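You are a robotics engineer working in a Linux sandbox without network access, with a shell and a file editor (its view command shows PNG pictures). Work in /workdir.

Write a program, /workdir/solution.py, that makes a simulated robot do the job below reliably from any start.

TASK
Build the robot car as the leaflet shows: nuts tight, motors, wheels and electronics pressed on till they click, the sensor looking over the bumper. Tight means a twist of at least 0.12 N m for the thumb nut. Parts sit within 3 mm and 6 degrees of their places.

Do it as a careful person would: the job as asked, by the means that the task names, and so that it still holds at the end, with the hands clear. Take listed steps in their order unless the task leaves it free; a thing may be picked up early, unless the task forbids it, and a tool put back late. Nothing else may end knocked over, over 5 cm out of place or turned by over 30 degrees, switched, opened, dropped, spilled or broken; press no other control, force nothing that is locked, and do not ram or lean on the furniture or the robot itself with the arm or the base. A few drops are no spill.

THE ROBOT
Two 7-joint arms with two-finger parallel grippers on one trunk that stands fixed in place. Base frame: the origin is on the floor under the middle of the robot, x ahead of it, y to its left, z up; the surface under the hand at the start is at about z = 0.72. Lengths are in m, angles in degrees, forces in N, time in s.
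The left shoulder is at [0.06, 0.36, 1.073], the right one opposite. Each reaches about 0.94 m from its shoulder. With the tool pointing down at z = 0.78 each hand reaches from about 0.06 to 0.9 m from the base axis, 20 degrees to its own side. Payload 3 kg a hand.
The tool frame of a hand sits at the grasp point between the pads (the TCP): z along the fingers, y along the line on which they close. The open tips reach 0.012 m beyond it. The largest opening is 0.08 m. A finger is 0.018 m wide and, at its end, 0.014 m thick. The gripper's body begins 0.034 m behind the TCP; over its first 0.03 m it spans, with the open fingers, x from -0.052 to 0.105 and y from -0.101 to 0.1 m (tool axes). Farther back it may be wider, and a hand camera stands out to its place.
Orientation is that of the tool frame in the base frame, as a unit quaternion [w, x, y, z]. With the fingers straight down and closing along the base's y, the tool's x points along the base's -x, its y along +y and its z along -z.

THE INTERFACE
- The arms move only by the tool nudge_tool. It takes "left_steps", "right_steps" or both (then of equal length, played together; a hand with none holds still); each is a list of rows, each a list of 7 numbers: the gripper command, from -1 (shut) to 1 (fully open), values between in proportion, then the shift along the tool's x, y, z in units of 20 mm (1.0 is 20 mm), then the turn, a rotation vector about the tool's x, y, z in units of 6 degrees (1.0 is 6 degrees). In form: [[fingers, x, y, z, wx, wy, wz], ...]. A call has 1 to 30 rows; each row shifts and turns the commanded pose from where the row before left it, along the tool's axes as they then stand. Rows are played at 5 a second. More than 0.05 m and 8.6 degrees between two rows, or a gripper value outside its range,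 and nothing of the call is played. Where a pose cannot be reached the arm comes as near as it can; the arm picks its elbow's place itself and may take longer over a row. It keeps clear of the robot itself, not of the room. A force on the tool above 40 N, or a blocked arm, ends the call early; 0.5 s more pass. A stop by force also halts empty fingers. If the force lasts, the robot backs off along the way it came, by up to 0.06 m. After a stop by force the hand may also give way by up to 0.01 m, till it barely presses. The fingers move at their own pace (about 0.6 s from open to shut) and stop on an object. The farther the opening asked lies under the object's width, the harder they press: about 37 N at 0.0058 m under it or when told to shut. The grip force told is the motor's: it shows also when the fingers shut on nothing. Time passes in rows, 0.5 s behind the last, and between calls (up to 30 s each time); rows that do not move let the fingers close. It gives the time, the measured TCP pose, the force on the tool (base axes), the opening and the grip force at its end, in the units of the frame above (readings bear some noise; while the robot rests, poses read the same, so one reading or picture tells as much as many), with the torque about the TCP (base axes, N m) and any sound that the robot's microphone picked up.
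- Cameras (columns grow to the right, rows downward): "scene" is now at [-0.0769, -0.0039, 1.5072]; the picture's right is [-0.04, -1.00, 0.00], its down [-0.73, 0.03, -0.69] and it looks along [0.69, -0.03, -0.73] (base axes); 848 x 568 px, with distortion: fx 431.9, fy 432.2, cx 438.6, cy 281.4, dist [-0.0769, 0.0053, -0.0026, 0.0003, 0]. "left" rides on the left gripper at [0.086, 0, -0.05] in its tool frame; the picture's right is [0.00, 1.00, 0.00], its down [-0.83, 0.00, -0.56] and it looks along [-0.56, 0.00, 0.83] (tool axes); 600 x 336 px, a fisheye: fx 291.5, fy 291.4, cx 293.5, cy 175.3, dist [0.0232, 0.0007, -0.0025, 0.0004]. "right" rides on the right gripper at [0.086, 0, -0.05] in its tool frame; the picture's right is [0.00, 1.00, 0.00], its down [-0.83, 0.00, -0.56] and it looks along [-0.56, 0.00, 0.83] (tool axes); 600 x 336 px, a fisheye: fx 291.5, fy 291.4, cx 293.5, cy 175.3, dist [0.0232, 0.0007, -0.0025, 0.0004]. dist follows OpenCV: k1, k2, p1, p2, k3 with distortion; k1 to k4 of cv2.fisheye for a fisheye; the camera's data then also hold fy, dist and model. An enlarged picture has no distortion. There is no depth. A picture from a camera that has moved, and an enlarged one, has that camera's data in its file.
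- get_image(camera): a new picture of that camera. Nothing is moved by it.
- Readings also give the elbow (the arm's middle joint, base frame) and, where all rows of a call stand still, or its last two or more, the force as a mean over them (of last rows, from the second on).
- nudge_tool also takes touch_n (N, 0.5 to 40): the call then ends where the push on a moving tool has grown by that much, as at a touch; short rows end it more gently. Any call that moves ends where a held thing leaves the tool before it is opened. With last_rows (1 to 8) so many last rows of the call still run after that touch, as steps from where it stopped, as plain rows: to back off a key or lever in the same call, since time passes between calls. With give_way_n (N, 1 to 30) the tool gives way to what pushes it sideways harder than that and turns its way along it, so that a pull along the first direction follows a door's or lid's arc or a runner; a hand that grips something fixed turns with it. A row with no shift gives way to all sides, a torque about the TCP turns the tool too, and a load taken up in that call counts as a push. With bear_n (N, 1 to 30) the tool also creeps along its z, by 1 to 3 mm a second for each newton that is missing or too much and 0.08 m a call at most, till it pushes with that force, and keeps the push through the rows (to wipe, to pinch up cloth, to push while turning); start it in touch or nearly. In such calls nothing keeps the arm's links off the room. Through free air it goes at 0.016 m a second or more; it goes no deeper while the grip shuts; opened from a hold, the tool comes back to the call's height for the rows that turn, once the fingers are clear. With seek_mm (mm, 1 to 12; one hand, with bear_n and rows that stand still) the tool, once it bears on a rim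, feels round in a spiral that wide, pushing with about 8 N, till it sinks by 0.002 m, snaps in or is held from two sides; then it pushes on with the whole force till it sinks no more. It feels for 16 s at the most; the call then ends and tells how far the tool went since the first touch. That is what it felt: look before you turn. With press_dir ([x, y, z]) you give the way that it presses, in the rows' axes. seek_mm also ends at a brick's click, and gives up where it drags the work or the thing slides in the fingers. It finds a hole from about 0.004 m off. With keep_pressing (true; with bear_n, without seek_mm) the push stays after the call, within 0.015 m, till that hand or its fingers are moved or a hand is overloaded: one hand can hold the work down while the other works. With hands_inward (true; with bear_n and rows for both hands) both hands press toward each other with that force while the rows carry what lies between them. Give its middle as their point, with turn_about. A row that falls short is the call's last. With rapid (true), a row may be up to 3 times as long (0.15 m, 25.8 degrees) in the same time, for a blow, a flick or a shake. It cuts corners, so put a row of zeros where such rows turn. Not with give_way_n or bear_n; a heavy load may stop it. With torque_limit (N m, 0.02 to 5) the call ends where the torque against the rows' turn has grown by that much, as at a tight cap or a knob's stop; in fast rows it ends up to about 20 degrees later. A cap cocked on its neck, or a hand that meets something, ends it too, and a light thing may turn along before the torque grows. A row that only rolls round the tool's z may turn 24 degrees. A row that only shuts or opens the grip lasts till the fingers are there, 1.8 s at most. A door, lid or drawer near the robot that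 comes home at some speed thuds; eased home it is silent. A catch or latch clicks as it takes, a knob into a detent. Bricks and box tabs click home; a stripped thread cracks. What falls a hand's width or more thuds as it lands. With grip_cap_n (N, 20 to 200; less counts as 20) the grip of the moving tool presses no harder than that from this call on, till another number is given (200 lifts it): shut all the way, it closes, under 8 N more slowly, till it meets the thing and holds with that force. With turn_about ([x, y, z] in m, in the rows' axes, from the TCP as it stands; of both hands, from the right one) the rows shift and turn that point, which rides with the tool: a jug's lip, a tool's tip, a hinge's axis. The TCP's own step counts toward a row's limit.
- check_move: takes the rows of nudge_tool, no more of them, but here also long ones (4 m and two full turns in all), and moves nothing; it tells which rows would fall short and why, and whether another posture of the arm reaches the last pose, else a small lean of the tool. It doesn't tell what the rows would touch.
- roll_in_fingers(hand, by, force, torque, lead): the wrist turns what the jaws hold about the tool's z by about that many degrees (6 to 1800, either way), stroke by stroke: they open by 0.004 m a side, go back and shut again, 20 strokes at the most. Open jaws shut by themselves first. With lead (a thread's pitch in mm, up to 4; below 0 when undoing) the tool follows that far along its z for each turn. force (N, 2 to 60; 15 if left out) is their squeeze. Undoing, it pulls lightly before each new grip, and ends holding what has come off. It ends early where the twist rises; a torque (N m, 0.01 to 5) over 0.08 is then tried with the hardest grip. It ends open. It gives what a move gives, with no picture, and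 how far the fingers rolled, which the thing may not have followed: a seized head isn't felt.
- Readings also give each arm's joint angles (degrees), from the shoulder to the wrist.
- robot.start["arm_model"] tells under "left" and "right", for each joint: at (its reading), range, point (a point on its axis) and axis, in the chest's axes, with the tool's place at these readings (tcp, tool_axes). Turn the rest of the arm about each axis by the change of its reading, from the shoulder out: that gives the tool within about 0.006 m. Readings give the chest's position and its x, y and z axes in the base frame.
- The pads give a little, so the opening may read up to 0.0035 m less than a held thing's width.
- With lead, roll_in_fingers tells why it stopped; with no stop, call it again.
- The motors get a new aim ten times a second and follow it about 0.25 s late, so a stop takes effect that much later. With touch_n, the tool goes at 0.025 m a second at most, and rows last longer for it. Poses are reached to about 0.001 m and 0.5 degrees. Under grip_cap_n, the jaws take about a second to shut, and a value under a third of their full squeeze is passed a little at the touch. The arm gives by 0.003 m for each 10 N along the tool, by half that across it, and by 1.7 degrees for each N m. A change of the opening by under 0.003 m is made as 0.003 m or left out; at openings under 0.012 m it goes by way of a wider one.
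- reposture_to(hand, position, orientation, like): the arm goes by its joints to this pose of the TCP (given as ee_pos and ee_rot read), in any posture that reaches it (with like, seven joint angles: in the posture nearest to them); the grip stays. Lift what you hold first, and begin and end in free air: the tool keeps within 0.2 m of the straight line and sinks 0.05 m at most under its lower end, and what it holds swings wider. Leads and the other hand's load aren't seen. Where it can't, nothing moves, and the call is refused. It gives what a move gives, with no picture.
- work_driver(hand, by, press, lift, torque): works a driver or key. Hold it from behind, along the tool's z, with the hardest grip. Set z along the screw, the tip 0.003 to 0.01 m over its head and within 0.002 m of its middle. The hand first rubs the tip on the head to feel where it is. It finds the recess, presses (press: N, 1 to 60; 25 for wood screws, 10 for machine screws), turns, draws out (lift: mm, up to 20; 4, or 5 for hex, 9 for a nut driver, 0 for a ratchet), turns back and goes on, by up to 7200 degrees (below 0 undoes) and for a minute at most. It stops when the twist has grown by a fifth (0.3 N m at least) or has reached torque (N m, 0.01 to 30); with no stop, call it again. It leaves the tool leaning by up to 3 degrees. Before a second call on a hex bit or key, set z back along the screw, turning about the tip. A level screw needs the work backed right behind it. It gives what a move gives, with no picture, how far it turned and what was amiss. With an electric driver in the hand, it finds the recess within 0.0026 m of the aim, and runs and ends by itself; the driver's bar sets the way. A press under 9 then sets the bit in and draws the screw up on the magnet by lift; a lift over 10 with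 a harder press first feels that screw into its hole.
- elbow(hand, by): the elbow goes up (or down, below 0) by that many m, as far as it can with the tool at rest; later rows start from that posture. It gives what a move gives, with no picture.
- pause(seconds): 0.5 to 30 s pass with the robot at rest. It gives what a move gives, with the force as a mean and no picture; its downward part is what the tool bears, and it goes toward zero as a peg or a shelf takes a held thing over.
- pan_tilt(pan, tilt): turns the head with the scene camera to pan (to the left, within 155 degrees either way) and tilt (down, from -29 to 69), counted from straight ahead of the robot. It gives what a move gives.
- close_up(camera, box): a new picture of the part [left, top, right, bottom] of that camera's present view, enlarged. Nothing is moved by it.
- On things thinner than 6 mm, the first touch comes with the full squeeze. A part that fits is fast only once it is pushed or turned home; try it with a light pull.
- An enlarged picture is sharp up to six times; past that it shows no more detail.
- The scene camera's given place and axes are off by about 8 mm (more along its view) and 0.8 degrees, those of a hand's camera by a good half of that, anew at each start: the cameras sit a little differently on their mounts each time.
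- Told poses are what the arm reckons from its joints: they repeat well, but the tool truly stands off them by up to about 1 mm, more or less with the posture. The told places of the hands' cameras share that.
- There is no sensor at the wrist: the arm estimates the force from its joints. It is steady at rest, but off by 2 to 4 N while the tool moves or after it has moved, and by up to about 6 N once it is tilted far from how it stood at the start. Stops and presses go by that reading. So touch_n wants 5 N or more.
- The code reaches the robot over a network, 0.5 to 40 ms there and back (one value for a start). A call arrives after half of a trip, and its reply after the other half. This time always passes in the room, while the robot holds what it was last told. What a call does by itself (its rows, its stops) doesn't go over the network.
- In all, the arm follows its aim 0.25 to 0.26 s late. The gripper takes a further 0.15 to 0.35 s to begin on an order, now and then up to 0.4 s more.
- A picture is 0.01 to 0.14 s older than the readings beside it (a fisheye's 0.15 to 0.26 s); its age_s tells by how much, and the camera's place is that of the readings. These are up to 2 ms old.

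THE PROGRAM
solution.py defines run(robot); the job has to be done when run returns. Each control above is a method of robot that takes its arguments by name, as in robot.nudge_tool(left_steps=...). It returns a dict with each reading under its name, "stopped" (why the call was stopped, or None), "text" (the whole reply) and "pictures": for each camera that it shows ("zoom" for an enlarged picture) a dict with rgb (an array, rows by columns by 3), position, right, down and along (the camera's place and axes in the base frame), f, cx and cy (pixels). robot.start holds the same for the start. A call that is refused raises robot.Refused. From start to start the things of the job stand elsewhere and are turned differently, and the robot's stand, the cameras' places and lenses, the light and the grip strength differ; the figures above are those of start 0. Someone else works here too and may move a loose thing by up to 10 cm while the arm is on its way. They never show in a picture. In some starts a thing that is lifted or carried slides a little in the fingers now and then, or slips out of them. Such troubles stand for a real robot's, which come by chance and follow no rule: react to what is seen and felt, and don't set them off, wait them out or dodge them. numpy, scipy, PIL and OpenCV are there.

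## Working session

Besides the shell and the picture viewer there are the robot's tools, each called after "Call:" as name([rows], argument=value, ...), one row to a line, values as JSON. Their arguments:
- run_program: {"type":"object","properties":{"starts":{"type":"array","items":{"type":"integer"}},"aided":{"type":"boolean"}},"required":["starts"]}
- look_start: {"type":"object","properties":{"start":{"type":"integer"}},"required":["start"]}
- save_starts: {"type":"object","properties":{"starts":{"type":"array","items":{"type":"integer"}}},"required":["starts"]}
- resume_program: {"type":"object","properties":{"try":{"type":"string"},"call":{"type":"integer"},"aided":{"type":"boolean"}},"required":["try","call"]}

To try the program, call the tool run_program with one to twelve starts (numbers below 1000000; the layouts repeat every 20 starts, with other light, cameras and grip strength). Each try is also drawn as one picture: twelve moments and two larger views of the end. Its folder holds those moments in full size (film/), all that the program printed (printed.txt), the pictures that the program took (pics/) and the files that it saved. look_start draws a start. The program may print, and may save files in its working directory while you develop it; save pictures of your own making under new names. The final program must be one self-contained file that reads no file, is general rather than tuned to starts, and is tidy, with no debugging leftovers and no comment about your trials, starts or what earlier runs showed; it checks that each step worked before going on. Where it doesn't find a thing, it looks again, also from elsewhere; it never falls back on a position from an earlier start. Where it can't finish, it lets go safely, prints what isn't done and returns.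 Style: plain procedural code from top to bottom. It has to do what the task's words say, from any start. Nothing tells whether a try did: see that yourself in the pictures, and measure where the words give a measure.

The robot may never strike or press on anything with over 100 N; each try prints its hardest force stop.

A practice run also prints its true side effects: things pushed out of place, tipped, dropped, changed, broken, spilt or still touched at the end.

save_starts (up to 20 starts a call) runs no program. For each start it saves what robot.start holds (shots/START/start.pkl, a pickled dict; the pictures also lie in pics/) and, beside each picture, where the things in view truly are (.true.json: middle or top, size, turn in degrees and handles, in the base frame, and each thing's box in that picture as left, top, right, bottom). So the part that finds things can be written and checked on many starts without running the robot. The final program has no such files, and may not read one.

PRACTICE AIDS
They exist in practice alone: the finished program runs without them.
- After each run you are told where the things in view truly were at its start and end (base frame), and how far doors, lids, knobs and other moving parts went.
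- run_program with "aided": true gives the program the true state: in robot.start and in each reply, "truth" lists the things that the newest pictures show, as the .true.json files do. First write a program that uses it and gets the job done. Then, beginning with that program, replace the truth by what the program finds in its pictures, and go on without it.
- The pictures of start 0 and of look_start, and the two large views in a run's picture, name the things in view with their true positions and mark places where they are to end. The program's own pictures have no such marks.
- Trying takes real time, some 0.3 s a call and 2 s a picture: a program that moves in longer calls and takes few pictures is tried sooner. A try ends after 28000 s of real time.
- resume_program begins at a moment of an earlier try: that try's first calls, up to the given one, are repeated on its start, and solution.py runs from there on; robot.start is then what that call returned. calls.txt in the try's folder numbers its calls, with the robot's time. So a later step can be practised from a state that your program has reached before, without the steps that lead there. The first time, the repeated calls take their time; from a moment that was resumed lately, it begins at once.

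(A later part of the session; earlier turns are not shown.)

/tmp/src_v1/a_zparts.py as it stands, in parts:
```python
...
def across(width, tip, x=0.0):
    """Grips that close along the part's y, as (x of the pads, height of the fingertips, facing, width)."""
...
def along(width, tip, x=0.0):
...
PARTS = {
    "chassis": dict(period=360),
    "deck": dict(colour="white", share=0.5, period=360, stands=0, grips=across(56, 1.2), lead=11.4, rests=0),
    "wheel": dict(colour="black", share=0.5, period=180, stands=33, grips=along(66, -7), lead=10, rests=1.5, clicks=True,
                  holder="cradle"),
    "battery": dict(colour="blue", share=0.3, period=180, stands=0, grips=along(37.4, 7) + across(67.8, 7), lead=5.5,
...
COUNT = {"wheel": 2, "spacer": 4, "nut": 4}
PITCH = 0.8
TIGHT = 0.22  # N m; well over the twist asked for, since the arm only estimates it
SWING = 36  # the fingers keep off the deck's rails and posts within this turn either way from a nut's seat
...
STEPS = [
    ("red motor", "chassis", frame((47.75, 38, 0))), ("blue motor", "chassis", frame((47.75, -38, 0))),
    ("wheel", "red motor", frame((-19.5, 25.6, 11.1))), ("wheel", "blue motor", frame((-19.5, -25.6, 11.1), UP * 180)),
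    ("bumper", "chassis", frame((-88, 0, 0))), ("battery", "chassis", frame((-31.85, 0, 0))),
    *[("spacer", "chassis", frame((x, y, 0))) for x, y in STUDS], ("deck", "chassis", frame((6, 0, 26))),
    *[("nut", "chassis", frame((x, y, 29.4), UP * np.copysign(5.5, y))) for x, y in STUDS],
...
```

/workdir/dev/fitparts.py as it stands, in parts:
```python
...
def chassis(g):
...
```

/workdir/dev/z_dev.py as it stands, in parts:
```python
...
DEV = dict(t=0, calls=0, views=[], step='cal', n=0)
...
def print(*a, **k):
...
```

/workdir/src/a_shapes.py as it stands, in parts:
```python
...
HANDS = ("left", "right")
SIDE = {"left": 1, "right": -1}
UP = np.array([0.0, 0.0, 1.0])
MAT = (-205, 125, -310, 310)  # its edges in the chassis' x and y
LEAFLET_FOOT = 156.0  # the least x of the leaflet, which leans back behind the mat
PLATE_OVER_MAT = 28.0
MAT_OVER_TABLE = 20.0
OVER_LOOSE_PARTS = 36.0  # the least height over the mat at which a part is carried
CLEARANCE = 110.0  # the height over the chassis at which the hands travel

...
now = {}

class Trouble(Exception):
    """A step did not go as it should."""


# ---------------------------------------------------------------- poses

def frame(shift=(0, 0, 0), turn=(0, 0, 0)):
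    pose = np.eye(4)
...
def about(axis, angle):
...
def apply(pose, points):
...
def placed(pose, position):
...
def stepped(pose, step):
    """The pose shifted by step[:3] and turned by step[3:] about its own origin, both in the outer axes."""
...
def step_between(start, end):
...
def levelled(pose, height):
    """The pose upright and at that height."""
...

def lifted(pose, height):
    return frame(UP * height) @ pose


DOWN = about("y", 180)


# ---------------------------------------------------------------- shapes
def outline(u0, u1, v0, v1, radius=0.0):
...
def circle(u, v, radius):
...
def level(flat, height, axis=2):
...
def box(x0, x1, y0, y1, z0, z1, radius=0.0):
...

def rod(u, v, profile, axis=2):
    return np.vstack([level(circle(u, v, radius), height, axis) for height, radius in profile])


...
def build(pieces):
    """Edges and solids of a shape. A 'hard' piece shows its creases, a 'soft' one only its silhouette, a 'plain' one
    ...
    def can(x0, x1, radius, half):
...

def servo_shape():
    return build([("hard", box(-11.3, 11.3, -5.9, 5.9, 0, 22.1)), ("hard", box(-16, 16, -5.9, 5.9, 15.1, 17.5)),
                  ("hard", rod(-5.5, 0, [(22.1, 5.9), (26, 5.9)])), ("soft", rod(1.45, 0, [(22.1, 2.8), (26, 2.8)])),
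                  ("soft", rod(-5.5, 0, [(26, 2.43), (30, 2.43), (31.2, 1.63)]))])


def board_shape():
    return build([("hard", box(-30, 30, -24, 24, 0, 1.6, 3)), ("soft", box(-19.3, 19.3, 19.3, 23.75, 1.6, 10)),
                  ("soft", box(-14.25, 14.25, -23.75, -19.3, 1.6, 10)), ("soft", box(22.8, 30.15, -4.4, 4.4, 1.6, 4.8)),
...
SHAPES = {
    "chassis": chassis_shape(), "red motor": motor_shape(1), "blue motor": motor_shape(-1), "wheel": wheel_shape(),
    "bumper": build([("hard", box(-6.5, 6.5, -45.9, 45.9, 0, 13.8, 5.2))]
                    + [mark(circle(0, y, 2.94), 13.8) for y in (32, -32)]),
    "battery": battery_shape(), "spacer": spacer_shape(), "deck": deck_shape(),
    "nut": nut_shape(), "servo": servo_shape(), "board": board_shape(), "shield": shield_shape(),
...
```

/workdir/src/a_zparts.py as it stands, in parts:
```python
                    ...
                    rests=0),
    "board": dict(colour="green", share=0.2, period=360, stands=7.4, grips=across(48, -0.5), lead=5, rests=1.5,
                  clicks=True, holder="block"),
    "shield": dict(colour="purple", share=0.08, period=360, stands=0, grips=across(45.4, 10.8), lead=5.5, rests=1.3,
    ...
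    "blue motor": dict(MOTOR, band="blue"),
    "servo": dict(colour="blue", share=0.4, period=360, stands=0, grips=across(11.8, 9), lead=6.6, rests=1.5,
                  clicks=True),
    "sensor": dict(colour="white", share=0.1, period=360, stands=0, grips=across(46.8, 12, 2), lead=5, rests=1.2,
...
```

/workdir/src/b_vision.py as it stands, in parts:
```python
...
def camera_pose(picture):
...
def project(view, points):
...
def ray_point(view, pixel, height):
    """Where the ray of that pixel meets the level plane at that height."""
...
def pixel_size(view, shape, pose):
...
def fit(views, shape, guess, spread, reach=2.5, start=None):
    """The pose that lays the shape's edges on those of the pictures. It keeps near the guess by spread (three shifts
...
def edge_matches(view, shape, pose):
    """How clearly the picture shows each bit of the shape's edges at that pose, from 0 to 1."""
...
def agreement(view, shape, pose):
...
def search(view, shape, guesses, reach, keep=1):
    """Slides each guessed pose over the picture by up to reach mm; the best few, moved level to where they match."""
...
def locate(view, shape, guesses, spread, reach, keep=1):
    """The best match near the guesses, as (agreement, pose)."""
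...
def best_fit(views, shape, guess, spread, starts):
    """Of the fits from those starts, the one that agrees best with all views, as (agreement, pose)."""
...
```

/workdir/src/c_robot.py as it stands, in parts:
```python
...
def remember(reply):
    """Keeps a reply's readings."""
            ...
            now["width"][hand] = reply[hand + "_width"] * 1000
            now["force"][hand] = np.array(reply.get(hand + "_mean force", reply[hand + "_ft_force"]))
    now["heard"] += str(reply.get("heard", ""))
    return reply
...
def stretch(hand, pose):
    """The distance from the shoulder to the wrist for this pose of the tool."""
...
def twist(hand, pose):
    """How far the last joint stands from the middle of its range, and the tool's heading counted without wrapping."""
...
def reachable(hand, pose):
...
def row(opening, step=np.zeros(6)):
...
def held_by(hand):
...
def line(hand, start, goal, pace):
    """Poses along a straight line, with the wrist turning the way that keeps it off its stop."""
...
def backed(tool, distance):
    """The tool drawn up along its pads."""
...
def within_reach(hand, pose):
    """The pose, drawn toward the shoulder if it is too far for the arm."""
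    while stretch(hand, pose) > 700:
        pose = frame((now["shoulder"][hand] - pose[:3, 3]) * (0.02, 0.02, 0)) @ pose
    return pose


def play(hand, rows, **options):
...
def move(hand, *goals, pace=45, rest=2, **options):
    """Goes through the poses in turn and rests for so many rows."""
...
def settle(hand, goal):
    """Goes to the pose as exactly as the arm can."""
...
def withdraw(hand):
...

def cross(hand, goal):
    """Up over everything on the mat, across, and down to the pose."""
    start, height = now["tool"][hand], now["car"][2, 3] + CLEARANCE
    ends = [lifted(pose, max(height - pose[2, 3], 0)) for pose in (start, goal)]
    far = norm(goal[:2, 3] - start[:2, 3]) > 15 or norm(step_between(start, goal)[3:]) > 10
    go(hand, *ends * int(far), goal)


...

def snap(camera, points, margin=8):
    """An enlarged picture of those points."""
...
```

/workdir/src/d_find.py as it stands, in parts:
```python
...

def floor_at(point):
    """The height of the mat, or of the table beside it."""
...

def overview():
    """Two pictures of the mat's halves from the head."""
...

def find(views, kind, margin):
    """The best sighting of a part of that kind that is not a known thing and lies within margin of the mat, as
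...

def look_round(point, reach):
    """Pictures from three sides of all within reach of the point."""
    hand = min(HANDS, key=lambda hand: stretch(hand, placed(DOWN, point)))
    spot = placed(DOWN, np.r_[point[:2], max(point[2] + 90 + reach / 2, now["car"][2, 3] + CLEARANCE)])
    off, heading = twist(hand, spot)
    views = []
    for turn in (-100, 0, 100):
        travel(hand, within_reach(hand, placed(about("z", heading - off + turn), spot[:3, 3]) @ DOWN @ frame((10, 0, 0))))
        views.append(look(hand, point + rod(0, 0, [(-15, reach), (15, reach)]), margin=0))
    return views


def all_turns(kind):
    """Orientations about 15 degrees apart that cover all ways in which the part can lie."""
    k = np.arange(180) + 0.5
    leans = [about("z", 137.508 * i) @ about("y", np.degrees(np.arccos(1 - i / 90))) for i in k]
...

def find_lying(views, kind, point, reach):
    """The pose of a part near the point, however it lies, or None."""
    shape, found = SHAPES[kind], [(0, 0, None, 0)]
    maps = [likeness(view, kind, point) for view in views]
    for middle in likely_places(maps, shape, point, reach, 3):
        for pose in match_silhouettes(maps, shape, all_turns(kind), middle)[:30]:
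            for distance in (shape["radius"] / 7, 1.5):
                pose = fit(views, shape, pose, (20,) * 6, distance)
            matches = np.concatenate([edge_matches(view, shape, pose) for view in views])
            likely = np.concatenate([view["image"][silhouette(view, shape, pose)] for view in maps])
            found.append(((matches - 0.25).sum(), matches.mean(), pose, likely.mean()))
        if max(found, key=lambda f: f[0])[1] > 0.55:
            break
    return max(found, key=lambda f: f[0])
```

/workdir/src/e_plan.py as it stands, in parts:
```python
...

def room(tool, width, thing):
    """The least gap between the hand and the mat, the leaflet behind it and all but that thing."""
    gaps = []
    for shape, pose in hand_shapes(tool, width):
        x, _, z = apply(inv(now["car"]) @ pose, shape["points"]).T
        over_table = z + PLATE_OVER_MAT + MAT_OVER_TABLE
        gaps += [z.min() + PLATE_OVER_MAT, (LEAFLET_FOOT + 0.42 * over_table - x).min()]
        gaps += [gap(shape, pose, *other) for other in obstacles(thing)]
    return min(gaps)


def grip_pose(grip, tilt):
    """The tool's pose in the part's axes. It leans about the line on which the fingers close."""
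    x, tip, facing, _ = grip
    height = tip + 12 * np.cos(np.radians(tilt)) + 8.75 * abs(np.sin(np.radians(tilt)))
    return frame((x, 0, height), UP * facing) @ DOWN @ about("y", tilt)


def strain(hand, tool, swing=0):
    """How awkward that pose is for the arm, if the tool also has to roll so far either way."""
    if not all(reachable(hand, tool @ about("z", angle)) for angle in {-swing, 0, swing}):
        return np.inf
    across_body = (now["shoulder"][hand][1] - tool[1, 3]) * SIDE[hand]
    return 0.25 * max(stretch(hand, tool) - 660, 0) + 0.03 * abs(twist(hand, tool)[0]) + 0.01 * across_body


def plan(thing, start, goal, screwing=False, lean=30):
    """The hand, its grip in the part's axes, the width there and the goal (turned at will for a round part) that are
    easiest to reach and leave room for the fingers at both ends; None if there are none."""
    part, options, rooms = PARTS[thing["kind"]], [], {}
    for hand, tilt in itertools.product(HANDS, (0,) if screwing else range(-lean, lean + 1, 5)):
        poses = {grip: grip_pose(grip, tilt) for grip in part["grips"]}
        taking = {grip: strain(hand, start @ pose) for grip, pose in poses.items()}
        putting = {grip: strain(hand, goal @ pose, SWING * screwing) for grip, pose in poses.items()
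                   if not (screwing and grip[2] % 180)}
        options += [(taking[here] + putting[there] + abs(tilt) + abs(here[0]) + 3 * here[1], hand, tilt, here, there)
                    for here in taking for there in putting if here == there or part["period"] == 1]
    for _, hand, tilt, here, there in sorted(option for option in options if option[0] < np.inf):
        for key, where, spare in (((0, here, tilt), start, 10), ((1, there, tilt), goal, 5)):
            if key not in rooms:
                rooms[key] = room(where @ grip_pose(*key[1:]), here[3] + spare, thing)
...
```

View /tmp/a.png

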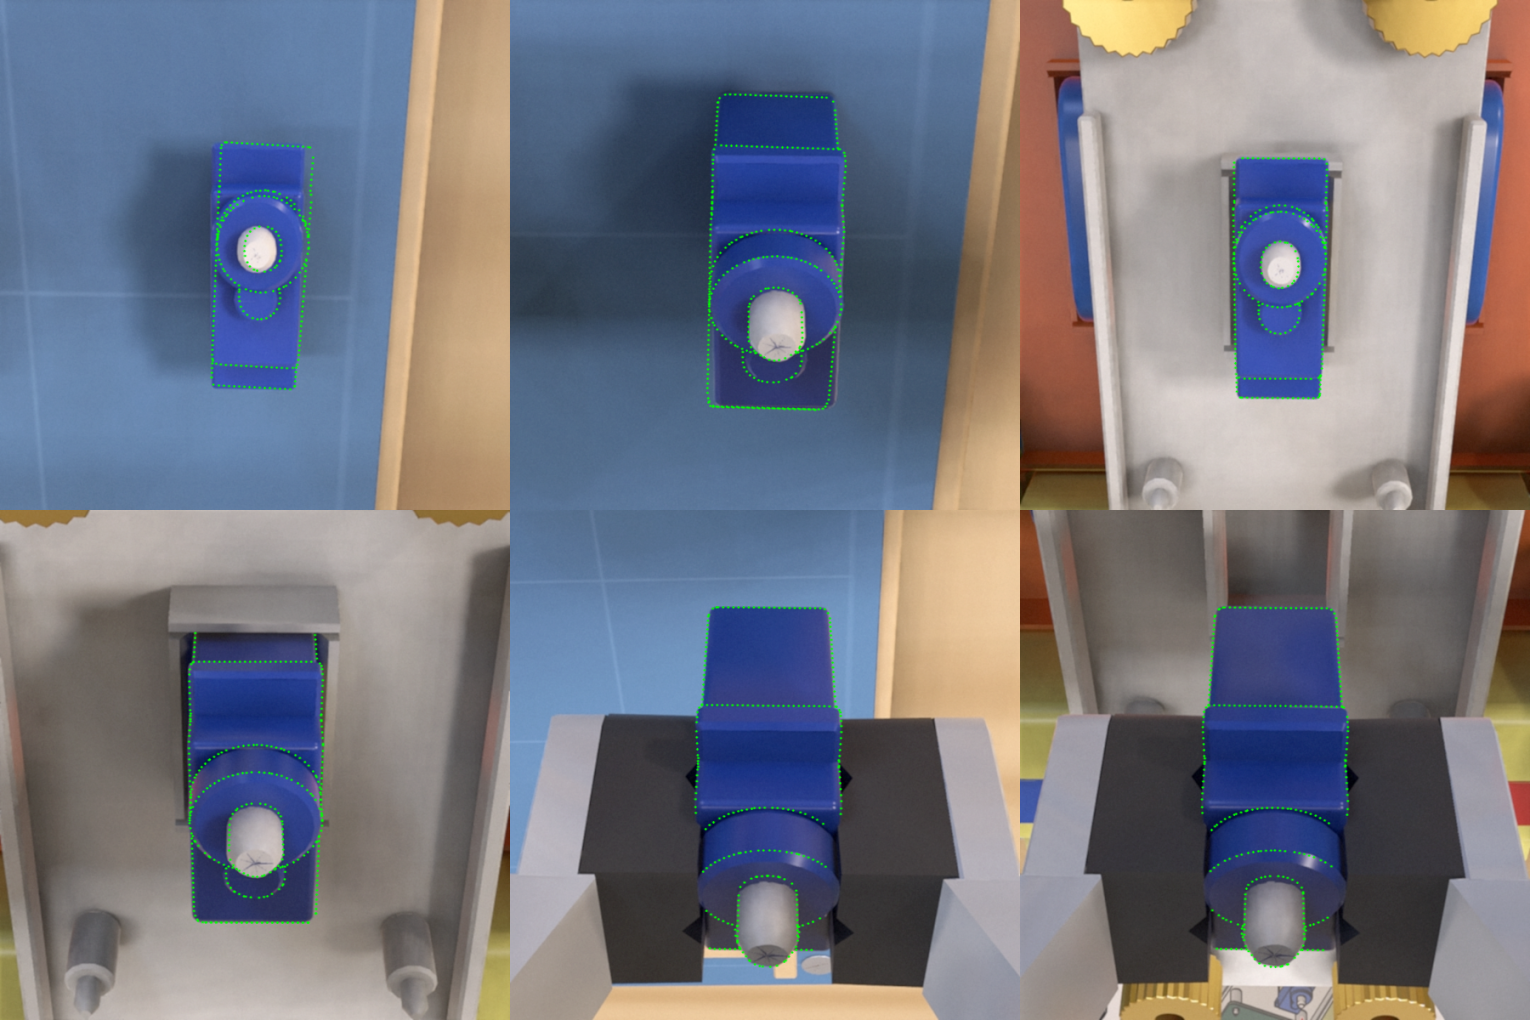

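```bash
cd /workdir; cp -r src /tmp/src_v2; python - <<'E'
import re
def sub(path, old, new):
    s=open(path).read(); assert s.count(old)==1,(path,old,s.count(old)); open(path,'w').write(s.replace(old,new))
A='src/a_shapes.py'
sub(A,'''class Trouble(Exception):
    """A step did not go as it should."""
''','''class Trouble(Exception):
    """A step did not go as it should, and is worth another try."""


class Defeat(Exception):
    """The job cannot be finished."""
''')
sub(A,'''def lifted(pose, height):
    return frame(UP * height) @ pose
''','''def lifted(pose, height):
    return frame(UP * height) @ pose


def lean_of(pose):
    return np.degrees(np.arccos(np.clip(pose[2, 2], -1, 1)))
''')
sub(A,'''def rod(u, v, profile, axis=2):''','''def bevelled(x0, x1, y0, y1, z0, z1, radius):
    ways = np.array([way for way in itertools.product((-1, 0, 1), repeat=3) if any(way)])
    core = box(x0 + radius, x1 - radius, y0 + radius, y1 - radius, z0 + radius, z1 - radius)
    return np.vstack(core[:, None] + radius * ways / norm(ways, axis=1)[:, None])


def rod(u, v, profile, axis=2):''')
s=open(A).read()
a=s.index('def servo_shape'); b=s.index('def board_shape')
s=s[:a]+'''def servo_shape():
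    return build([("soft", bevelled(-11.58, 11.58, -6, 6, 0, 22.3, 0.88)),
                  ("soft", bevelled(-15.8, 15.8, -6, 6, 15.46, 18.1, 0.5)),
                  ("hard", rod(-5.5, 0, [(22.3, 5.9), (26, 5.9)])), ("soft", rod(1.15, 0, [(22.3, 2.7), (26, 2.7)])),
                  ("soft", rod(-5.5, 0, [(26, 2.35), (30.1, 2.35), (31.2, 1.48)]))])


'''+s[b:]
open(A,'w').write(s)
Z='src/a_zparts.py'
sub(Z,'''grips=across(48, -0.5), lead=5, rests=1.5,
                  clicks=True, holder="block"),''','''grips=across(48, -0.5) + across(47.5, 2), lead=5,
                  rests=1.5, clicks=True, holder="block"),''')
sub(Z,'''grips=across(11.8, 9), lead=6.6, rests=1.5,
                  clicks=True),''','''grips=across(12, 9) + along(31.6, 12.8), lead=6.6,
                  rests=1.5, clicks=True),''')

C='src/c_robot.py'
sub(C,'''    """The pose, drawn toward the shoulder if it is too far for the arm."""
    while stretch(hand, pose) > 700:
        pose = frame((now["shoulder"][hand] - pose[:3, 3]) * (0.02, 0.02, 0)) @ pose
    return pose
''','''    """The pose, shifted level if it is too near or too far for the arm."""
    while not 250 < stretch(hand, pose) < 700:
        inward = (now["shoulder"][hand] - pose[:3, 3]) * (0.02, 0.02, 0)
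        pose = frame(inward * np.sign(stretch(hand, pose) - 500)) @ pose
    return pose
''')
sub(C,'''def cross(hand, goal):
    """Up over everything on the mat, across, and down to the pose."""
    start, height = now["tool"][hand], now["car"][2, 3] + CLEARANCE
    ends = [lifted(pose, max(height - pose[2, 3], 0)) for pose in (start, goal)]
    far = norm(goal[:2, 3] - start[:2, 3]) > 15 or norm(step_between(start, goal)[3:]) > 10
    go(hand, *ends * int(far), goal)
''','''def aloft(tool):
    """The tool's pose, raised till the whole hand is over everything on the mat."""
    return lifted(tool, max(now["car"][2, 3] + CLEARANCE - apply(tool, hand_points(80))[:, 2].min(), 0))


def cross(hand, goal):
    """Up over everything on the mat, across, and down to the pose."""
    start = now["tool"][hand]
    far = norm(goal[:2, 3] - start[:2, 3]) > 15 or norm(step_between(start, goal)[3:]) > 10
    go(hand, *([aloft(start), aloft(goal), goal] if far else [goal]))
''')
sub(C,'''def snap(camera, points, margin=8):''','''def hand_points(width):
    return np.vstack([apply(pose, shape["points"]) for shape, pose in hand_shapes(np.eye(4), width)])


def snap(camera, points, margin=8):''')
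sub(A,'CLEARANCE = 110.0  # the height over the chassis at which the hands travel','CLEARANCE = 98.0  # the height over the chassis at which the fingertips travel')

D='src/d_find.py'
s=open(D).read()
a=s.index('def floor_at'); b=s.index('def overview')
s=s[:a]+'''def floor_at(points, margin=0):
    """The height of the mat, or of the table beside it, under those points."""
    x, y, _ = apply(inv(now["car"]), points).T
    beside = np.max([MAT[0] - x, x - MAT[1], MAT[2] - y, y - MAT[3]], axis=0) > margin
    return mat_height() - MAT_OVER_TABLE * beside


'''+s[b:]
a=s.index('def find(views'); b=s.index('def all_turns')
s=s[:a]+'''def unexplained(view, kind, margin):
    """The pixels of the part's colour that belong to no known thing and lie within margin of the mat, and the places
    where they are densest."""
    shape, part = SHAPES[kind], PARTS[kind]
    height = part["stands"] + shape["middle"][2]
    free = np.zeros(view["rgb"].shape[:2], np.uint8)
    region = level(outline(MAT[0] - margin, MAT[1] + 10, MAT[2] - margin, MAT[3] + margin), height - PLATE_OVER_MAT)
    cv2.fillConvexPoly(free, project(view, apply(now["car"], region)).astype(np.int32), 1)
    view["blockers"] = [(SHAPES[thing["kind"]], pose_of(thing), 0.4) for thing in now["things"]]
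    for other, pose, _ in view["blockers"]:
        free[silhouette(view, other, pose)] = 0
    mask = colour_mask(view, part["colour"]) & (cv2.erode(free, np.ones((5, 5))) > 0)
    spots = colour_spots(mask, shape["radius"] / pixel_size(view, SHAPES["chassis"], now["car"]), 6)
    return mask, [ray_point(view, spot, floor_at(ray_point(view, spot, mat_height() + height)) + height)
                  for spot in spots]


def find_standing(views, kind, margin):
    """The best sighting of an upright part of that kind that is not a known thing, or None."""
    shape, part, found = SHAPES[kind], PARTS[kind], [(0, None)]
    for view in views:
        mask, middles = unexplained(view, kind, margin)
        for middle in middles:
            guesses = [frame(middle) @ turn @ frame(-shape["middle"]) for turn in headings(kind)]
            match, pose = locate(view, shape, guesses, (5, 5, 0.3, 0.1, 0.1, 4), 5 + shape["radius"] / 3, 4)
            inside = silhouette(view, shape, pose)
            share = mask[inside].sum() / max(inside.sum(), 1)
            banded = "band" not in part or colour_mask(view, part["band"])[inside].sum() > 0.05 * inside.sum()
            if match > 0.25 and share > part["share"] and banded:
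                found.append((match, faced(kind, pose)))
    return max(found, key=lambda f: f[0])[1]


def loose(kind=None):
    """The known parts that are not on the car, of one kind or of all."""
    return [thing for thing in now["things"] if not thing["fast"] and kind in (None, thing["kind"])]


def missing(kind):
    return COUNT.get(kind, 1) - sum(thing["kind"] == kind for thing in now["things"])


def note(kind, pose):
    if pose is not None:
        now["things"].append(dict(kind=kind, pose=pose, on=None, fast=False))
    return pose is not None


def forget(things):
    now["things"] = [thing for thing in now["things"] if not any(thing is other for other in things)]


def among(thing, others):
    return any(norm((pose_of(thing) - pose_of(other))[:3, 3]) < 12 for other in others)


def find_parts():
    """Finds anew, from the head, the parts that are not on the car, and gives the pictures. A part that the head does
    not make out is taken to be where it was."""
    views, before = overview(), loose()
    forget(before)
    for margin, kind in itertools.product((10, 120), list(PARTS)[1:]):
        while missing(kind) and note(kind, find_standing(views, kind, margin)):
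            pass
    for thing in before:
        if missing(thing["kind"]) and not among(thing, loose(thing["kind"])):
            now["things"].append(thing)
    if not now["holders"]:
        now["holders"] = [(SHAPES[PARTS[thing["kind"]]["holder"]], thing["pose"]) for thing in loose()
                          if "holder" in PARTS[thing["kind"]]]
    return views


# ---------------------------------------------------------------- finding a part that has fallen

def look_round(point, reach):
    """Pictures from three sides of all within reach of the point."""
    x, y, _ = apply(inv(now["car"]), point)
    spot = apply(now["car"], (min(x, MAT[1] - 20), y, max(80 + reach / 2, CLEARANCE + 12)))
    hand = min(HANDS, key=lambda hand: stretch(hand, placed(DOWN, spot)))
    off, heading = twist(hand, placed(DOWN, spot))
    top = mat_height() + skyline(None)[tuple(cells(point))] + 30
    now["opening"][hand], views = 80, []
    for turn in (-100, 0, 100):
        travel(hand, within_reach(hand, frame(spot, UP * (heading - off + turn)) @ DOWN @ frame((10, 0, 0))))
        views.append(look(hand, rod(*point[:2], [(mat_height(), reach), (top, reach)]), margin=0))
    return views


'''+s[b:]
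a=s.index('def find_lying')
s=s[:a]+'''def find_lying(views, kind, point, reach):
    """The pose of a part near the point, however it lies, or None."""
    shape, best = SHAPES[kind], (0, 0, None)
    maps = [likeness(view, kind, point) for view in views]
    for middle in likely_places(maps, shape, point, reach, 3):
        for pose in match_silhouettes(maps, shape, all_turns(kind), middle)[:30]:
            for distance in (shape["radius"] / 7, 1.5):
                pose = fit(views, shape, pose, (20,) * 6, distance)
            matches = np.concatenate([edge_matches(view, shape, pose) for view in views])
            found = (matches - 0.25).sum(), matches.sum() / max(len(matches), 150), pose
            best = max(best, found, key=lambda f: f[0])
        if best[1] > 0.55:
            break
    return righted(kind, best[2]) if best[1] > 0.45 else None


def righted(kind, pose):
    """Of the poses in which a round or reversible part looks the same, the most upright; set on the floor if it is
    about there."""
    shape = SHAPES[kind]
    if kind in ("spacer", "bumper") and lean_of(pose) > 90:
        pose = pose @ frame(2 * shape["middle"], (180, 0, 0))
    x, y, z = pose[2, :3]
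    if kind == "wheel":
        pose = pose @ about("y", np.degrees(np.arctan2(x, z)))
    elif PARTS[kind]["period"] == 1:
        pose = pose @ about("z", np.degrees(np.arctan2(y, x)))
    if lean_of(pose) < 3:
        pose = levelled(pose, pose[2, 3])
    points = apply(pose, shape["points"])
    over = (points[:, 2] - floor_at(points)).min()
    return lifted(pose, -over) if over < 2.5 else pose


def search_at(kind, leads):
    """Looks from close by at one place after another till no part of that kind is missing."""
    reach, tried = 50 + SHAPES[kind]["radius"] / 2, []
    for point in leads:
        x, y, _ = apply(inv(now["car"]), point)
        point = apply(now["car"], (min(x, MAT[1] + 10), y, 20 - PLATE_OVER_MAT))
        if missing(kind) and all(norm(point - other) > reach / 2 for other in tried):
            tried.append(point)
            note(kind, find_lying(look_round(point, reach), kind, point, reach))


def find_again(kind, lost):
    """Finds the parts anew, and with care the one of that kind that gave trouble."""
    forget([lost])
    others = loose(kind)
    views = find_parts()
    sighted = [thing for thing in loose(kind) if not among(thing, others)]
    forget(sighted)
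    last = [] if lost is None else [apply(lost["pose"], SHAPES[kind]["middle"])]
    spots = [middle for view in views for middle in unexplained(view, kind, 120)[1][:2]]
    ring = [point + way for point in last for way in level(circle(0, 0, 95)[::4], 0)]
    search_at(kind, [thing["pose"][:3, 3] for thing in sighted] + last + spots + ring)
    now["things"] += sighted[:missing(kind)]
    if not loose(kind):
        raise Defeat(f"the {kind} was not found")
'''
open(D,'w').write(s)

P='src/e_plan.py'
s=open(P).read()
a=s.index('def room(')
s=s[:a]+'''def room(tool, width, thing):
    """The least gap between the hand and the floor, the leaflet behind the mat and all but that thing."""
    points = apply(tool, hand_points(width))
    x, _, z = apply(inv(now["car"]), points).T
    least = min((points[:, 2] - floor_at(points, 3)).min(),
                (LEAFLET_FOOT + LEAFLET_SLOPE * (z + PLATE_OVER_MAT + MAT_OVER_TABLE) - x).min())
    for part, other in itertools.product(hand_shapes(tool, width), obstacles(thing)):
        least = min(least, gap(*part, *other)) if least > 0 else least
    return least


def grip_pose(grip, tilt, roll=0, bite=4):
    """The tool's pose in the part's axes. The part lies rolled about the line on which the fingers close, the tool is
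    tilted about that line, and its lowest corner reaches under it by the bite."""
    x, tip, facing, _ = grip
    height = 12 * np.cos(np.radians(tilt)) + 8.75 * abs(np.sin(np.radians(tilt))) - bite
    return frame((x, 0, tip + 4), UP * facing) @ about("y", roll) @ frame(UP * height) @ DOWN @ about("y", tilt)


def strain(hand, tool, swing=0):
    """How awkward that pose is for the arm, if the tool also has to roll so far either way."""
    if not all(reachable(hand, tool @ about("z", angle)) for angle in {-swing, 0, swing}):
        return np.inf
    across_body = (now["shoulder"][hand][1] - tool[1, 3]) * SIDE[hand]
    return 0.25 * max(stretch(hand, tool) - 660, 0) + 0.03 * abs(twist(hand, tool)[0]) + 0.01 * across_body


def plan(thing, start, goal, lean=30):
    """The hand, its grip in the part's axes, the width there and the goal (turned at will for a round part) that are
    easiest to reach and leave room for the fingers at both ends; None if there are none."""
    part, screwing, options, rooms = PARTS[thing["kind"]], thing["kind"] == "nut", [], {}
    tilts = () if lean_of(start) > 8 else (0,) if screwing else range(-lean, lean + 1, 5)
    for hand, tilt in itertools.product(HANDS, tilts):
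        poses = {grip: grip_pose(grip, tilt) for grip in part["grips"]}
        taking = {grip: strain(hand, start @ pose) for grip, pose in poses.items()}
        putting = {grip: strain(hand, goal @ pose, SWING * screwing) for grip, pose in poses.items()
                   if not (screwing and grip[2] % 180)}
        options += [(taking[here] + putting[there] + abs(tilt) + abs(here[0]) + 3 * here[1], hand, tilt, here, there)
                    for here in taking for there in putting if here == there or part["period"] == 1]
    for _, hand, tilt, here, there in sorted(option for option in options if option[0] < np.inf):
        for key, where, spare in (((0, here, tilt), start, 10), ((1, there, tilt), goal, 5)):
            if key not in rooms:
                rooms[key] = room(where @ grip_pose(*key[1:]), here[3] + spare, thing)
        if min(rooms[0, here, tilt], rooms[1, there, tilt]) > 0.8:
            return hand, grip_pose(here, tilt), here[3], goal @ about("z", there[2] - here[2])
    return None


def releases(kind, grip, pose, roll):
    """Ways to let go of a part that was taken with that roll, as (cost, the part's lean and height over the mat). It
    is best left upright, else flat on a side, and with the least fall."""
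    facing, hand = about("z", grip[2]), hand_points(grip[3] + 10)
    for rest in np.arange(0, abs(roll) + 5, 10):
        lean = facing @ about("y", -np.copysign(rest, roll)) @ inv(facing)
        if lean_of(lean @ pose) > 124:
            low, sides = apply(lean, SHAPES[kind]["points"])[:, 2].min(), round(rest / 90)
            fall = max(low + 1.5 - apply(lean @ pose, hand)[:, 2].min(), 0)
            tilt = 180 - lean_of(lean @ pose)
            yield 120 * sides + 2 * abs(rest - 90 * sides) + 3 * fall + 0.3 * tilt, lifted(lean, fall - low)


def rightings(thing):
    """Ways to take the part as it lies and leave it as near upright as can be, the best first: the hand, its grip in
    the part's axes, the width there, and the part's lean and height when it is let go."""
    kind, options = thing["kind"], []
    lowest = apply(thing["pose"], SHAPES[kind]["points"])[:, 2].min()
    for spin, grip in itertools.product(range(0, 360, 15) if kind == "wheel" else (0,), PARTS[kind]["grips"]):
        start = thing["pose"] @ about("y", spin)
        x, y, z = (start @ about("z", grip[2]))[2, :3]
        roll, bite = np.degrees(np.arctan2(x, z)), min(apply(start, (grip[0], 0, grip[1] + 4))[2] - lowest - 1.5, 4)
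        for tilt in range(-55, 56, 5) if abs(y) < 0.6 and bite > 1.4 else ():
            pose = grip_pose(grip, tilt, roll, bite)
            cost, end = min(releases(kind, grip, pose, roll), key=lambda r: r[0], default=(np.inf, np.eye(4)))
            cost += 0.3 * abs(tilt) + 50 * abs(y) + grip[1]
            options += [(cost + strain(hand, start @ pose), hand, about("y", spin) @ pose, grip[3],
                         end @ about("y", -spin)) for hand in HANDS]
    for cost, hand, grip, width, end in sorted(options, key=lambda option: option[0]):
        if cost < np.inf and room(thing["pose"] @ grip, width + 10, thing) > 0.8:
            yield hand, grip, width, end


def free_spots(hand, thing, grip, width, end):
    """Poses on the mat, with that lean and height, in which the hand can leave the part; the roomiest, nearest and
    easiest first."""
    heights, options = skyline(thing), []
    crowding = cv2.GaussianBlur(heights, (0, 0), 15)
    for point, heading in itertools.product(mat_grid(25), range(0, 360, 30)):
        spot = frame(point, UP * heading) @ end
        if not heights[tuple(cells(apply(spot, SHAPES[thing["kind"]]["points"][::3])).T)].any():
            far = norm(point - pose_of(thing)[:3, 3])
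            options.append((2 * crowding[tuple(cells(point))] + far / 30 + strain(hand, spot @ grip), spot))
    for cost, spot in sorted(options, key=lambda option: option[0])[:200]:
        if cost < np.inf and room(spot @ grip, width + 10, thing) > 0.8:
            yield spot


def plan_relay(thing, goal):
    """A hand, a grip, its width and a pose on the mat that bring the part a step nearer to where it can be mounted."""
    if plan(thing, goal, goal):
        for hand, grip, width, end in itertools.islice(rightings(thing), 20):
            for spot in itertools.islice(free_spots(hand, thing, grip, width, end), 40):
                if lean_of(thing["pose"]) > 8 or plan(thing, spot, goal, 15):
                    return hand, grip, width, spot
    raise Trouble(f"no hand can bring the {thing['kind']} to its place")


# ---------------------------------------------------------------- choosing a way

def mat_grid(step):
    """Points on the mat, well inside its edges."""
    xs, ys = (np.arange(low + 40, high - 39, step) for low, high in (MAT[:2], MAT[2:]))
    return apply(now["car"], level(list(itertools.product(xs, ys)), -PLATE_OVER_MAT))


def cells(points):
    """The rows and columns of those points in a map of 3 mm cells round the chassis."""
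    return np.clip((points[..., :2] - now["car"][:2, 3]) / 3 + 160.5, 0, 319).astype(np.int32)


def skyline(thing):
    """A map of how far all but that thing stands over the mat, with 12 mm to spare all round. Only the free mat is 0."""
    def patch(points):
        return cv2.fillConvexPoly(np.zeros((320, 320), np.float32), cv2.convexHull(cells(points)[:, ::-1].copy()), 1)

    heights = 1 - patch(apply(now["car"], level(outline(*MAT), 0)))
    for shape, pose in obstacles(thing):
        for corners in shape["corners"]:
            points = apply(pose, corners)
            heights = np.maximum(heights, patch(points) * np.float32(points[:, 2].max() - mat_height()))
    return cv2.dilate(heights, cv2.getStructuringElement(cv2.MORPH_ELLIPSE, (9, 9)))


def carry(hand, thing, goal):
    """Brings a held part to that pose. The way is low and over as few things as can be, so that a fall does little
    harm."""
    heights, start, end = skyline(thing), now["tool"][hand], goal @ inv(thing["pose"])
    part = apply(thing["pose"], SHAPES[thing["kind"]]["points"])
    body = np.r_[part, hand_points(thing["width"])]
    rim = apply(placed(end, 0), part[::len(part) // 40 + 1])

    def cost(via):
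        legs = [np.linspace(pose[:3, 3], via, int(norm((via - pose[:3, 3])[:2]) / 5) + 1) for pose in (start, end)]
        under = heights[tuple(cells(np.vstack(legs)[:, None] + rim).T)].max(0)
        return (1 + 4 * (under > 0) + under / 20).sum()

    def height_for(tool):
        points = apply(tool, body)
        rise = max((heights[tuple(cells(points).T)] + 8 - points[:, 2]).max(),
                   OVER_LOOSE_PARTS - points[:len(part), 2].min())
        return tool[2, 3] + mat_height() + rise

    vias = (placed(end, np.r_[point[:2], end[2, 3]]) for point in sorted([end[:3, 3], *mat_grid(15)], key=cost))
    via = next((via for via in vias if strain(hand, via) <= strain(hand, end) + 10), end)
    poses = [start] + line(hand, start, via, 12) + line(hand, via, end, 12)
    levels = np.maximum.accumulate([max(height_for(pose), start[2, 3]) for pose in poses + [end]])[1:]
    go(hand, *[placed(pose, np.r_[pose[:2, 3], z]) for pose, z in zip(poses, levels)], end, pace=15)
'''
open(P,'w').write(s)
sub(A,'LEAFLET_FOOT = 156.0  # the least x of the leaflet, which leans back behind the mat\n','LEAFLET_FOOT = 156.0  # the least x of the leaflet, which leans back behind the mat\nLEAFLET_SLOPE = 0.42\n')
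E
cat > src/f_handle.py <<'E'


# ---------------------------------------------------------------- measuring with a hand's camera

def measure(hand, thing, grip, within=200):
    """Looks at the thing from two places over the tool's pose 'grip' (in the thing's axes) and gives its pose. Only
    what lies within that distance of the tool is pictured."""
    shape, pose = SHAPES[thing["kind"]], pose_of(thing)
    spread = (5, 5, 1.5, 0.3, 0.3, 0.01 if PARTS[thing["kind"]]["period"] == 1 else 4)
    focus = shape["points"][norm(shape["points"][:, :2] - grip[:2, 3], axis=1) < within]
    places = [aloft(pose @ grip @ frame((x, y, -100))) for x, y in ((-45, 0), (0, 60), (0, -60), (0, 0))]
    travel(hand, next((place for place in places if reachable(hand, place)), aloft(pose @ grip)))
    first = look(hand, apply(pose, focus), [thing], 15)
    starts = search(first, shape, [stepped(pose, (0, 0, 0, 0, 0, a)) for a in (-4, 0, 4)], 12, 2) + [pose]
    match, seen = best_fit([first], shape, pose, spread, starts)
    if match > 0.25:
        cross(hand, backed(seen @ grip, 42))
        views = [first, look(hand, apply(seen, focus), [thing])]
        match, seen = best_fit(views, shape, pose, spread, search(views[1], shape, [seen], 5) + [seen, pose])
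        if match > 0.3 and min(agreement(view, shape, seen) for view in views) > 0.18:
            return seen
    raise Trouble(f"the {thing['kind']} is not where it was")


def measure_held(hand, thing):
    """Corrects where the thing sits in the fingers. True if it was seen there."""
    shape, pose = SHAPES[thing["kind"]], pose_of(thing)
    view = look(hand, apply(pose, shape["points"]), [thing])
    view["eye"] = inv(now["tool"][hand]) @ view["eye"]
    view["blockers"] = [(*finger, 0.8) for finger in fingers(np.eye(4), now["width"][hand])]
    held = fit([view], shape, thing["pose"], (0.5, 0.5, 0.3, 0.5, 1, 0.5), 1.5)
    guesses = [stepped(thing["pose"], (0, 0, z, 0, lean, 0)) for z in range(-3, 10, 2) for lean in range(-12, 13, 3)]
    match, slid = locate(view, shape, guesses, (2, 0.5, 2, 0.5, 3, 0.5), 6, 4)
    doubt = 0.04 + 0.01 * norm(step_between(held, slid)[:3])
    best = slid if match > agreement(view, shape, held) + doubt else held
    DEV['slid'] = step_between(held, slid), match, agreement(view, shape, held)
    if agreement(view, shape, best) < 0.2:
        return False
    thing["pose"] = best
    return True


# ---------------------------------------------------------------- taking a part and putting it on

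def take(hand, thing, grip, width):
    """Closes the fingers on the part."""
    now["opening"][hand] = min(width + 10, 80)
    thing["pose"] = measure(hand, thing, grip)
    goal = thing["pose"] @ grip
    if move(hand, goal, pace=10, touch_n=9)["stopped"] or not settle(hand, goal):
        raise Trouble(f"the fingers met something beside the {thing['kind']}")
    set_opening(hand, 0)
    off = step_between(inv(grip), inv(now["tool"][hand]) @ thing["pose"])
    thing.update(on=hand, pose=stepped(inv(grip), off * (1, 0, 1, 0, 1, 0)), width=now["width"][hand])
    if abs(thing["width"] - width + 1) > 3 or not measure_held(hand, thing):
        let_go(hand, thing)
        raise Trouble(f"the fingers did not close well on the {thing['kind']}")


def let_go(hand, thing):
    thing.update(on=None, pose=pose_of(thing))
    set_opening(hand, thing["width"] + 6)


def put_down(hand, thing, spot):
    carry(hand, thing, lifted(spot, 12))
    measure_held(hand, thing)
    move(hand, spot @ inv(thing["pose"]), pace=2, touch_n=6)
    let_go(hand, thing)
    thing["pose"] = spot
    withdraw(hand)


def enter(hand, thing, seat, way):
    """Leads the part into its place with a light push. True if it went in, and did not stop on the rim."""
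    part = PARTS[thing["kind"]]
    move(hand, frame(way * (part["lead"] + 5)) @ now["tool"][hand], pace=2, touch_n=8)
    for options in ({}, dict(seek_mm=4)):
        press(hand, way, 8 if options else 5, **options)
        short = (seat - pose_of(thing))[:3, 3] @ way
        if "snap" in now["heard"] or short < part["rests"] + min((part["lead"] - part["rests"]) / 2, 2.5):
            return True
    return False


def click_home(hand, way):
    """Presses harder and harder till the click is heard, then eases off."""
    for force in (16, 20, 23, 26, 30, 30):
        if "snap" not in now["heard"]:
            press(hand, way, force)
    press(hand, way, 5)
    return "snap" in now["heard"]


def insert(hand, thing, seat):
    part = PARTS[thing["kind"]]
    way = -seat[:3, 1 if thing["kind"] == "wheel" else 2]
    ready = frame(-way * (part["lead"] + 3)) @ seat
    carry(hand, thing, lifted(ready, 12))
    for _ in range(3):
        if not measure_held(hand, thing):
            raise Trouble(f"the {thing['kind']} has shifted in the fingers")
        move(hand, ready @ inv(thing["pose"]), pace=6)
        settle(hand, ready @ inv(thing["pose"]))
        now["heard"] = ""
        if enter(hand, thing, seat, way) and (not part.get("clicks") or click_home(hand, way)):
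            return
        move(hand, ready @ inv(thing["pose"]), lifted(ready, 12) @ inv(thing["pose"]), pace=3)
    raise Trouble(f"the {thing['kind']} did not go home")


def holds_twist(hand, start, opening):
    """Turns the nut slowly with the hardest grip. True if that ends at the twist that counts as tight."""
    settle(hand, start)
    play(hand, [roll(opening, 5)] * 2 + [row(0)])
    stopped = play(hand, [roll(0, 4)] * 10, torque_limit=TIGHT)["stopped"]
    set_opening(hand, opening)
    return "torque" in str(stopped)


def screw_down(hand, nut, seat, grip):
    """Starts the nut that the hand holds on its stud, runs it down stroke by stroke and tightens it."""
    light, free = nut["width"] - 3, nut["width"] + 6
    stroke = [row(light)] + [roll(light, SWING / 1.5)] * 3 + [row(free)] + [roll(free, -SWING / 1.5)] * 3
    for _ in range(3):
        move(hand, seat @ about("z", -SWING) @ inv(seat) @ now["tool"][hand], rest=0, bear_n=5)
        let_go(hand, nut)
        for height in np.arange(PARTS["nut"]["rests"], -3, -3 * 2 * SWING / 360 * PITCH):
            start = lifted(seat, max(height, 0) + 0.5) @ about("z", SWING) @ grip
            if height < 0 and holds_twist(hand, start, free) and holds_twist(hand, start, free):
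                return
            settle(hand, start)
            play(hand, stroke * 3)
        settle(hand, lifted(seat, 3) @ grip)
        set_opening(hand, 0)
        if now["width"][hand] < light:
            raise Trouble("the nut has come off its stud")
    set_opening(hand, free)
    raise Defeat("a nut does not get tight")


def relay(thing, goal):
    """Moves a part that cannot be mounted as it lies to a better place on the mat, and stands it up if it can."""
    fallen = lean_of(thing["pose"]) > 8
    hand, grip, width, spot = plan_relay(thing, goal)
    take(hand, thing, grip, width)
    put_down(hand, thing, spot)
    if fallen:
        middle = apply(spot, SHAPES[thing["kind"]]["middle"])
        pose = inspect(thing["kind"], middle, thing)
        if pose is None:
            raise Trouble(f"the {thing['kind']} did not stay where it was put")
        thing["pose"] = pose


def mount(thing, host, seat):
    """Takes the part, puts it on its seat on the host and looks whether it is there."""
    kind, goal = thing["kind"], pose_of(host) @ seat
    for _ in range(4):
        if not plan(thing, thing["pose"], goal):
            relay(thing, goal)
    route = plan(thing, thing["pose"], goal)
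    if not route:
        raise Trouble(f"the {kind} does not stand up")
    hand, grip, width, goal = route
    seat = inv(pose_of(host)) @ goal
    seen = measure(hand, host, seat @ grip, 70)
    if host["on"] is None:
        host["pose"] = levelled(seen, host["pose"][2, 3])
    take(hand, thing, grip, width)
    insert(hand, thing, seen @ seat)
    if kind == "nut":
        screw_down(hand, thing, seen @ seat, grip)
    else:
        let_go(hand, thing)
    thing.update(on=host, pose=seat, fast=kind == "nut" or "clicks" in PARTS[kind])
    withdraw(hand)
    miss = step_between(seen @ seat, measure(hand, thing, grip))
    if norm(miss[:2]) > 2.5 or abs(miss[2]) > 3.5 or norm(miss[3:]) > 5:
        raise Trouble(f"the {kind} looks to be {norm(miss[:3]):.1f} mm and {norm(miss[3:]):.1f} degrees off its seat")
    thing["fast"] = True
E
cat > src/g_run.py <<'E'


# ---------------------------------------------------------------- the job

def begin(robot):
    start, cameras = robot.start, HANDS + ("scene",)
    now.update(robot=robot, tool={}, width={}, opening={hand: 80.0 for hand in HANDS}, things=[], holders=[],
               mount={camera: np.eye(4) for camera in cameras}, wide=dict(start["pictures"]), heard="",
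               head=start["head pan, tilt"], car=frame((600, 0, TABLE + MAT_OVER_TABLE + PLATE_OVER_MAT)))
    remember(start)
    now["lens"] = {hand: inv(now["tool"][hand]) @ camera_pose(now["wide"][hand]) for hand in HANDS}
    now["shoulder"] = {hand: 1000 * np.add(start["chest position"], start["arm_model"][hand]["point"][0])
                       for hand in HANDS}


def clear_hands():
    """Puts down what the hands still hold and takes them away."""
    for hand in HANDS:
        thing = held_by(hand)
        if thing is not None:
            end = frame(-UP * SHAPES[thing["kind"]]["points"][:, 2].min())
            spot = next(free_spots(hand, thing, inv(thing["pose"]), thing["width"], lifted(end, 1)), None)
            if spot is None:
                raise Defeat(f"there is no room to put the {thing['kind']} down")
            put_down(hand, thing, spot)
        elif aloft(now["tool"][hand])[2, 3] > now["tool"][hand][2, 3] + 42:
            withdraw(hand)
    for hand in HANDS:
        park(hand)


def do_step(kind, host_kind, seat):
    """One step of the leaflet. After a trouble the part is looked for again and the step begins anew."""
    host, thing = next(thing for thing in now["things"] if thing["kind"] == host_kind), None
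    for attempt in range(6):
        try:
            if attempt or not loose(kind):
                clear_hands()
                find_again(kind, thing)
            thing = min(loose(kind), key=lambda thing: norm((pose_of(thing) - pose_of(host) @ seat)[:3, 3]))
            return mount(thing, host, seat)
        except Trouble as trouble:
            print(f"{kind}: {trouble}")
            if thing is not None and thing["fast"]:
                return None
    raise Defeat(f"the {kind} could not be mounted")


def run(robot):
    begin(robot)
    steps = list(STEPS)
    try:
        calibrate()
        find_parts()
        while steps:
            do_step(*steps[0])
            steps.pop(0)
    except (Trouble, Defeat, robot.Refused) as reason:
        print(f"Stopped: {reason}. Not done: {', '.join(kind for kind, _, _ in steps)}.")
    try:
        clear_hands()
    except (Trouble, Defeat, robot.Refused) as reason:
        print(f"The hands may not be clear: {reason}.")
E
python - <<'E'
def sub(path, old, new):
    s=open(path).read(); assert s.count(old)==1,(path,old,s.count(old)); open(path,'w').write(s.replace(old,new))
sub('/workdir/src/a_shapes.py','PLATE_OVER_MAT = 28.0\n','TABLE = 720.0\nPLATE_OVER_MAT = 28.0\n')
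sub('/workdir/src/c_robot.py','''            now["force"][hand] = np.array(reply.get(hand + "_mean force", reply[hand + "_ft_force"]))\n''','')
D='/workdir/src/d_find.py'
s=open(D).read()
a=s.index('def look_round'); b=s.index('def all_turns')
s=s[:a]+'''def look_round(point, reach):
    """Pictures from three sides of all within reach of the point."""
    x, y, _ = apply(inv(now["car"]), point)
    spot = apply(now["car"], (min(x, MAT[1] - 20), y, max(80 + reach / 2, CLEARANCE + 12)))
    hand = min(HANDS, key=lambda hand: stretch(hand, placed(DOWN, spot)))
    off, heading = twist(hand, placed(DOWN, spot))
    top = mat_height() + skyline(None)[tuple(cells(point))] + 30
    now["opening"][hand], views = 80, []
    for turn in (-100, 0, 100):
        travel(hand, within_reach(hand, frame(spot, UP * (heading - off + turn)) @ DOWN @ frame((10, 0, 0))))
        views.append(look(hand, rod(*point[:2], [(mat_height(), reach), (top, reach)]), margin=0))
    return views


'''+s[b:]
a=s.index('def search_at')
s=s[:a]+'''def inspect(kind, point):
    """Looks from close by for a part of that kind, other than the known ones, round the point. Its pose, or None."""
    point, reach = np.r_[point[:2], mat_height() + 20], 50 + SHAPES[kind]["radius"] / 2
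    return find_lying(look_round(point, reach), kind, point, reach)


def find_again(kind, lost):
    """Finds the parts anew, and with care the one of that kind that gave trouble: where the head makes out such a part,
    where it was last, where its colour shows, and round about."""
    last = [] if lost is None else [apply(pose_of(lost), SHAPES[kind]["middle"])]
    forget([lost])
    others = loose(kind)
    views = find_parts()
    sighted = [thing for thing in loose(kind) if not among(thing, others)]
    forget(sighted)
    leads = [thing["pose"][:3, 3] for thing in sighted] + last
    leads += [middle for view in views for middle in unexplained(view, kind, 120)[1][:2]]
    leads += [point + way for point in last for way in level(circle(0, 0, 95)[::4], 0)]
    while leads and missing(kind):
        note(kind, inspect(kind, leads[0]))
        leads = [lead for lead in leads if norm((lead - leads[0])[:2]) > 30]
    now["things"] += sighted[:missing(kind)]
    if not loose(kind):
        raise Defeat(f"the {kind} was not found")
'''
open(D,'w').write(s)
sub('/workdir/src/f_handle.py','''        middle = apply(spot, SHAPES[thing["kind"]]["middle"])
        pose = inspect(thing["kind"], middle, thing)
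        if pose is None:
            raise Trouble(f"the {thing['kind']} did not stay where it was put")
        thing["pose"] = pose
''','''        forget([thing])
        pose = inspect(thing["kind"], apply(spot, SHAPES[thing["kind"]]["middle"]))
        if pose is None:
            raise Trouble(f"the {thing['kind']} did not stay where it was put")
        thing["pose"] = pose
        now["things"].append(thing)
''')
E
python -c "
exec(open('/workdir/dev/tv.py').read()); print(len(hand_points(80)), {k:len(s['points']) for k,s in SHAPES.items()})"
```

```text
1210 {'chassis': 2172, 'red motor': 478, 'blue motor': 478, 'wheel': 752, 'bumper': 232, 'battery': 516, 'spacer': 384, 'deck': 1142, 'nut': 224, 'servo': 524, 'board': 348, 'shield': 512, 'sensor': 652, 'finger': 139, 'palm': 932, 'cradle': 112, 'block': 88, 'peg': 64}
```

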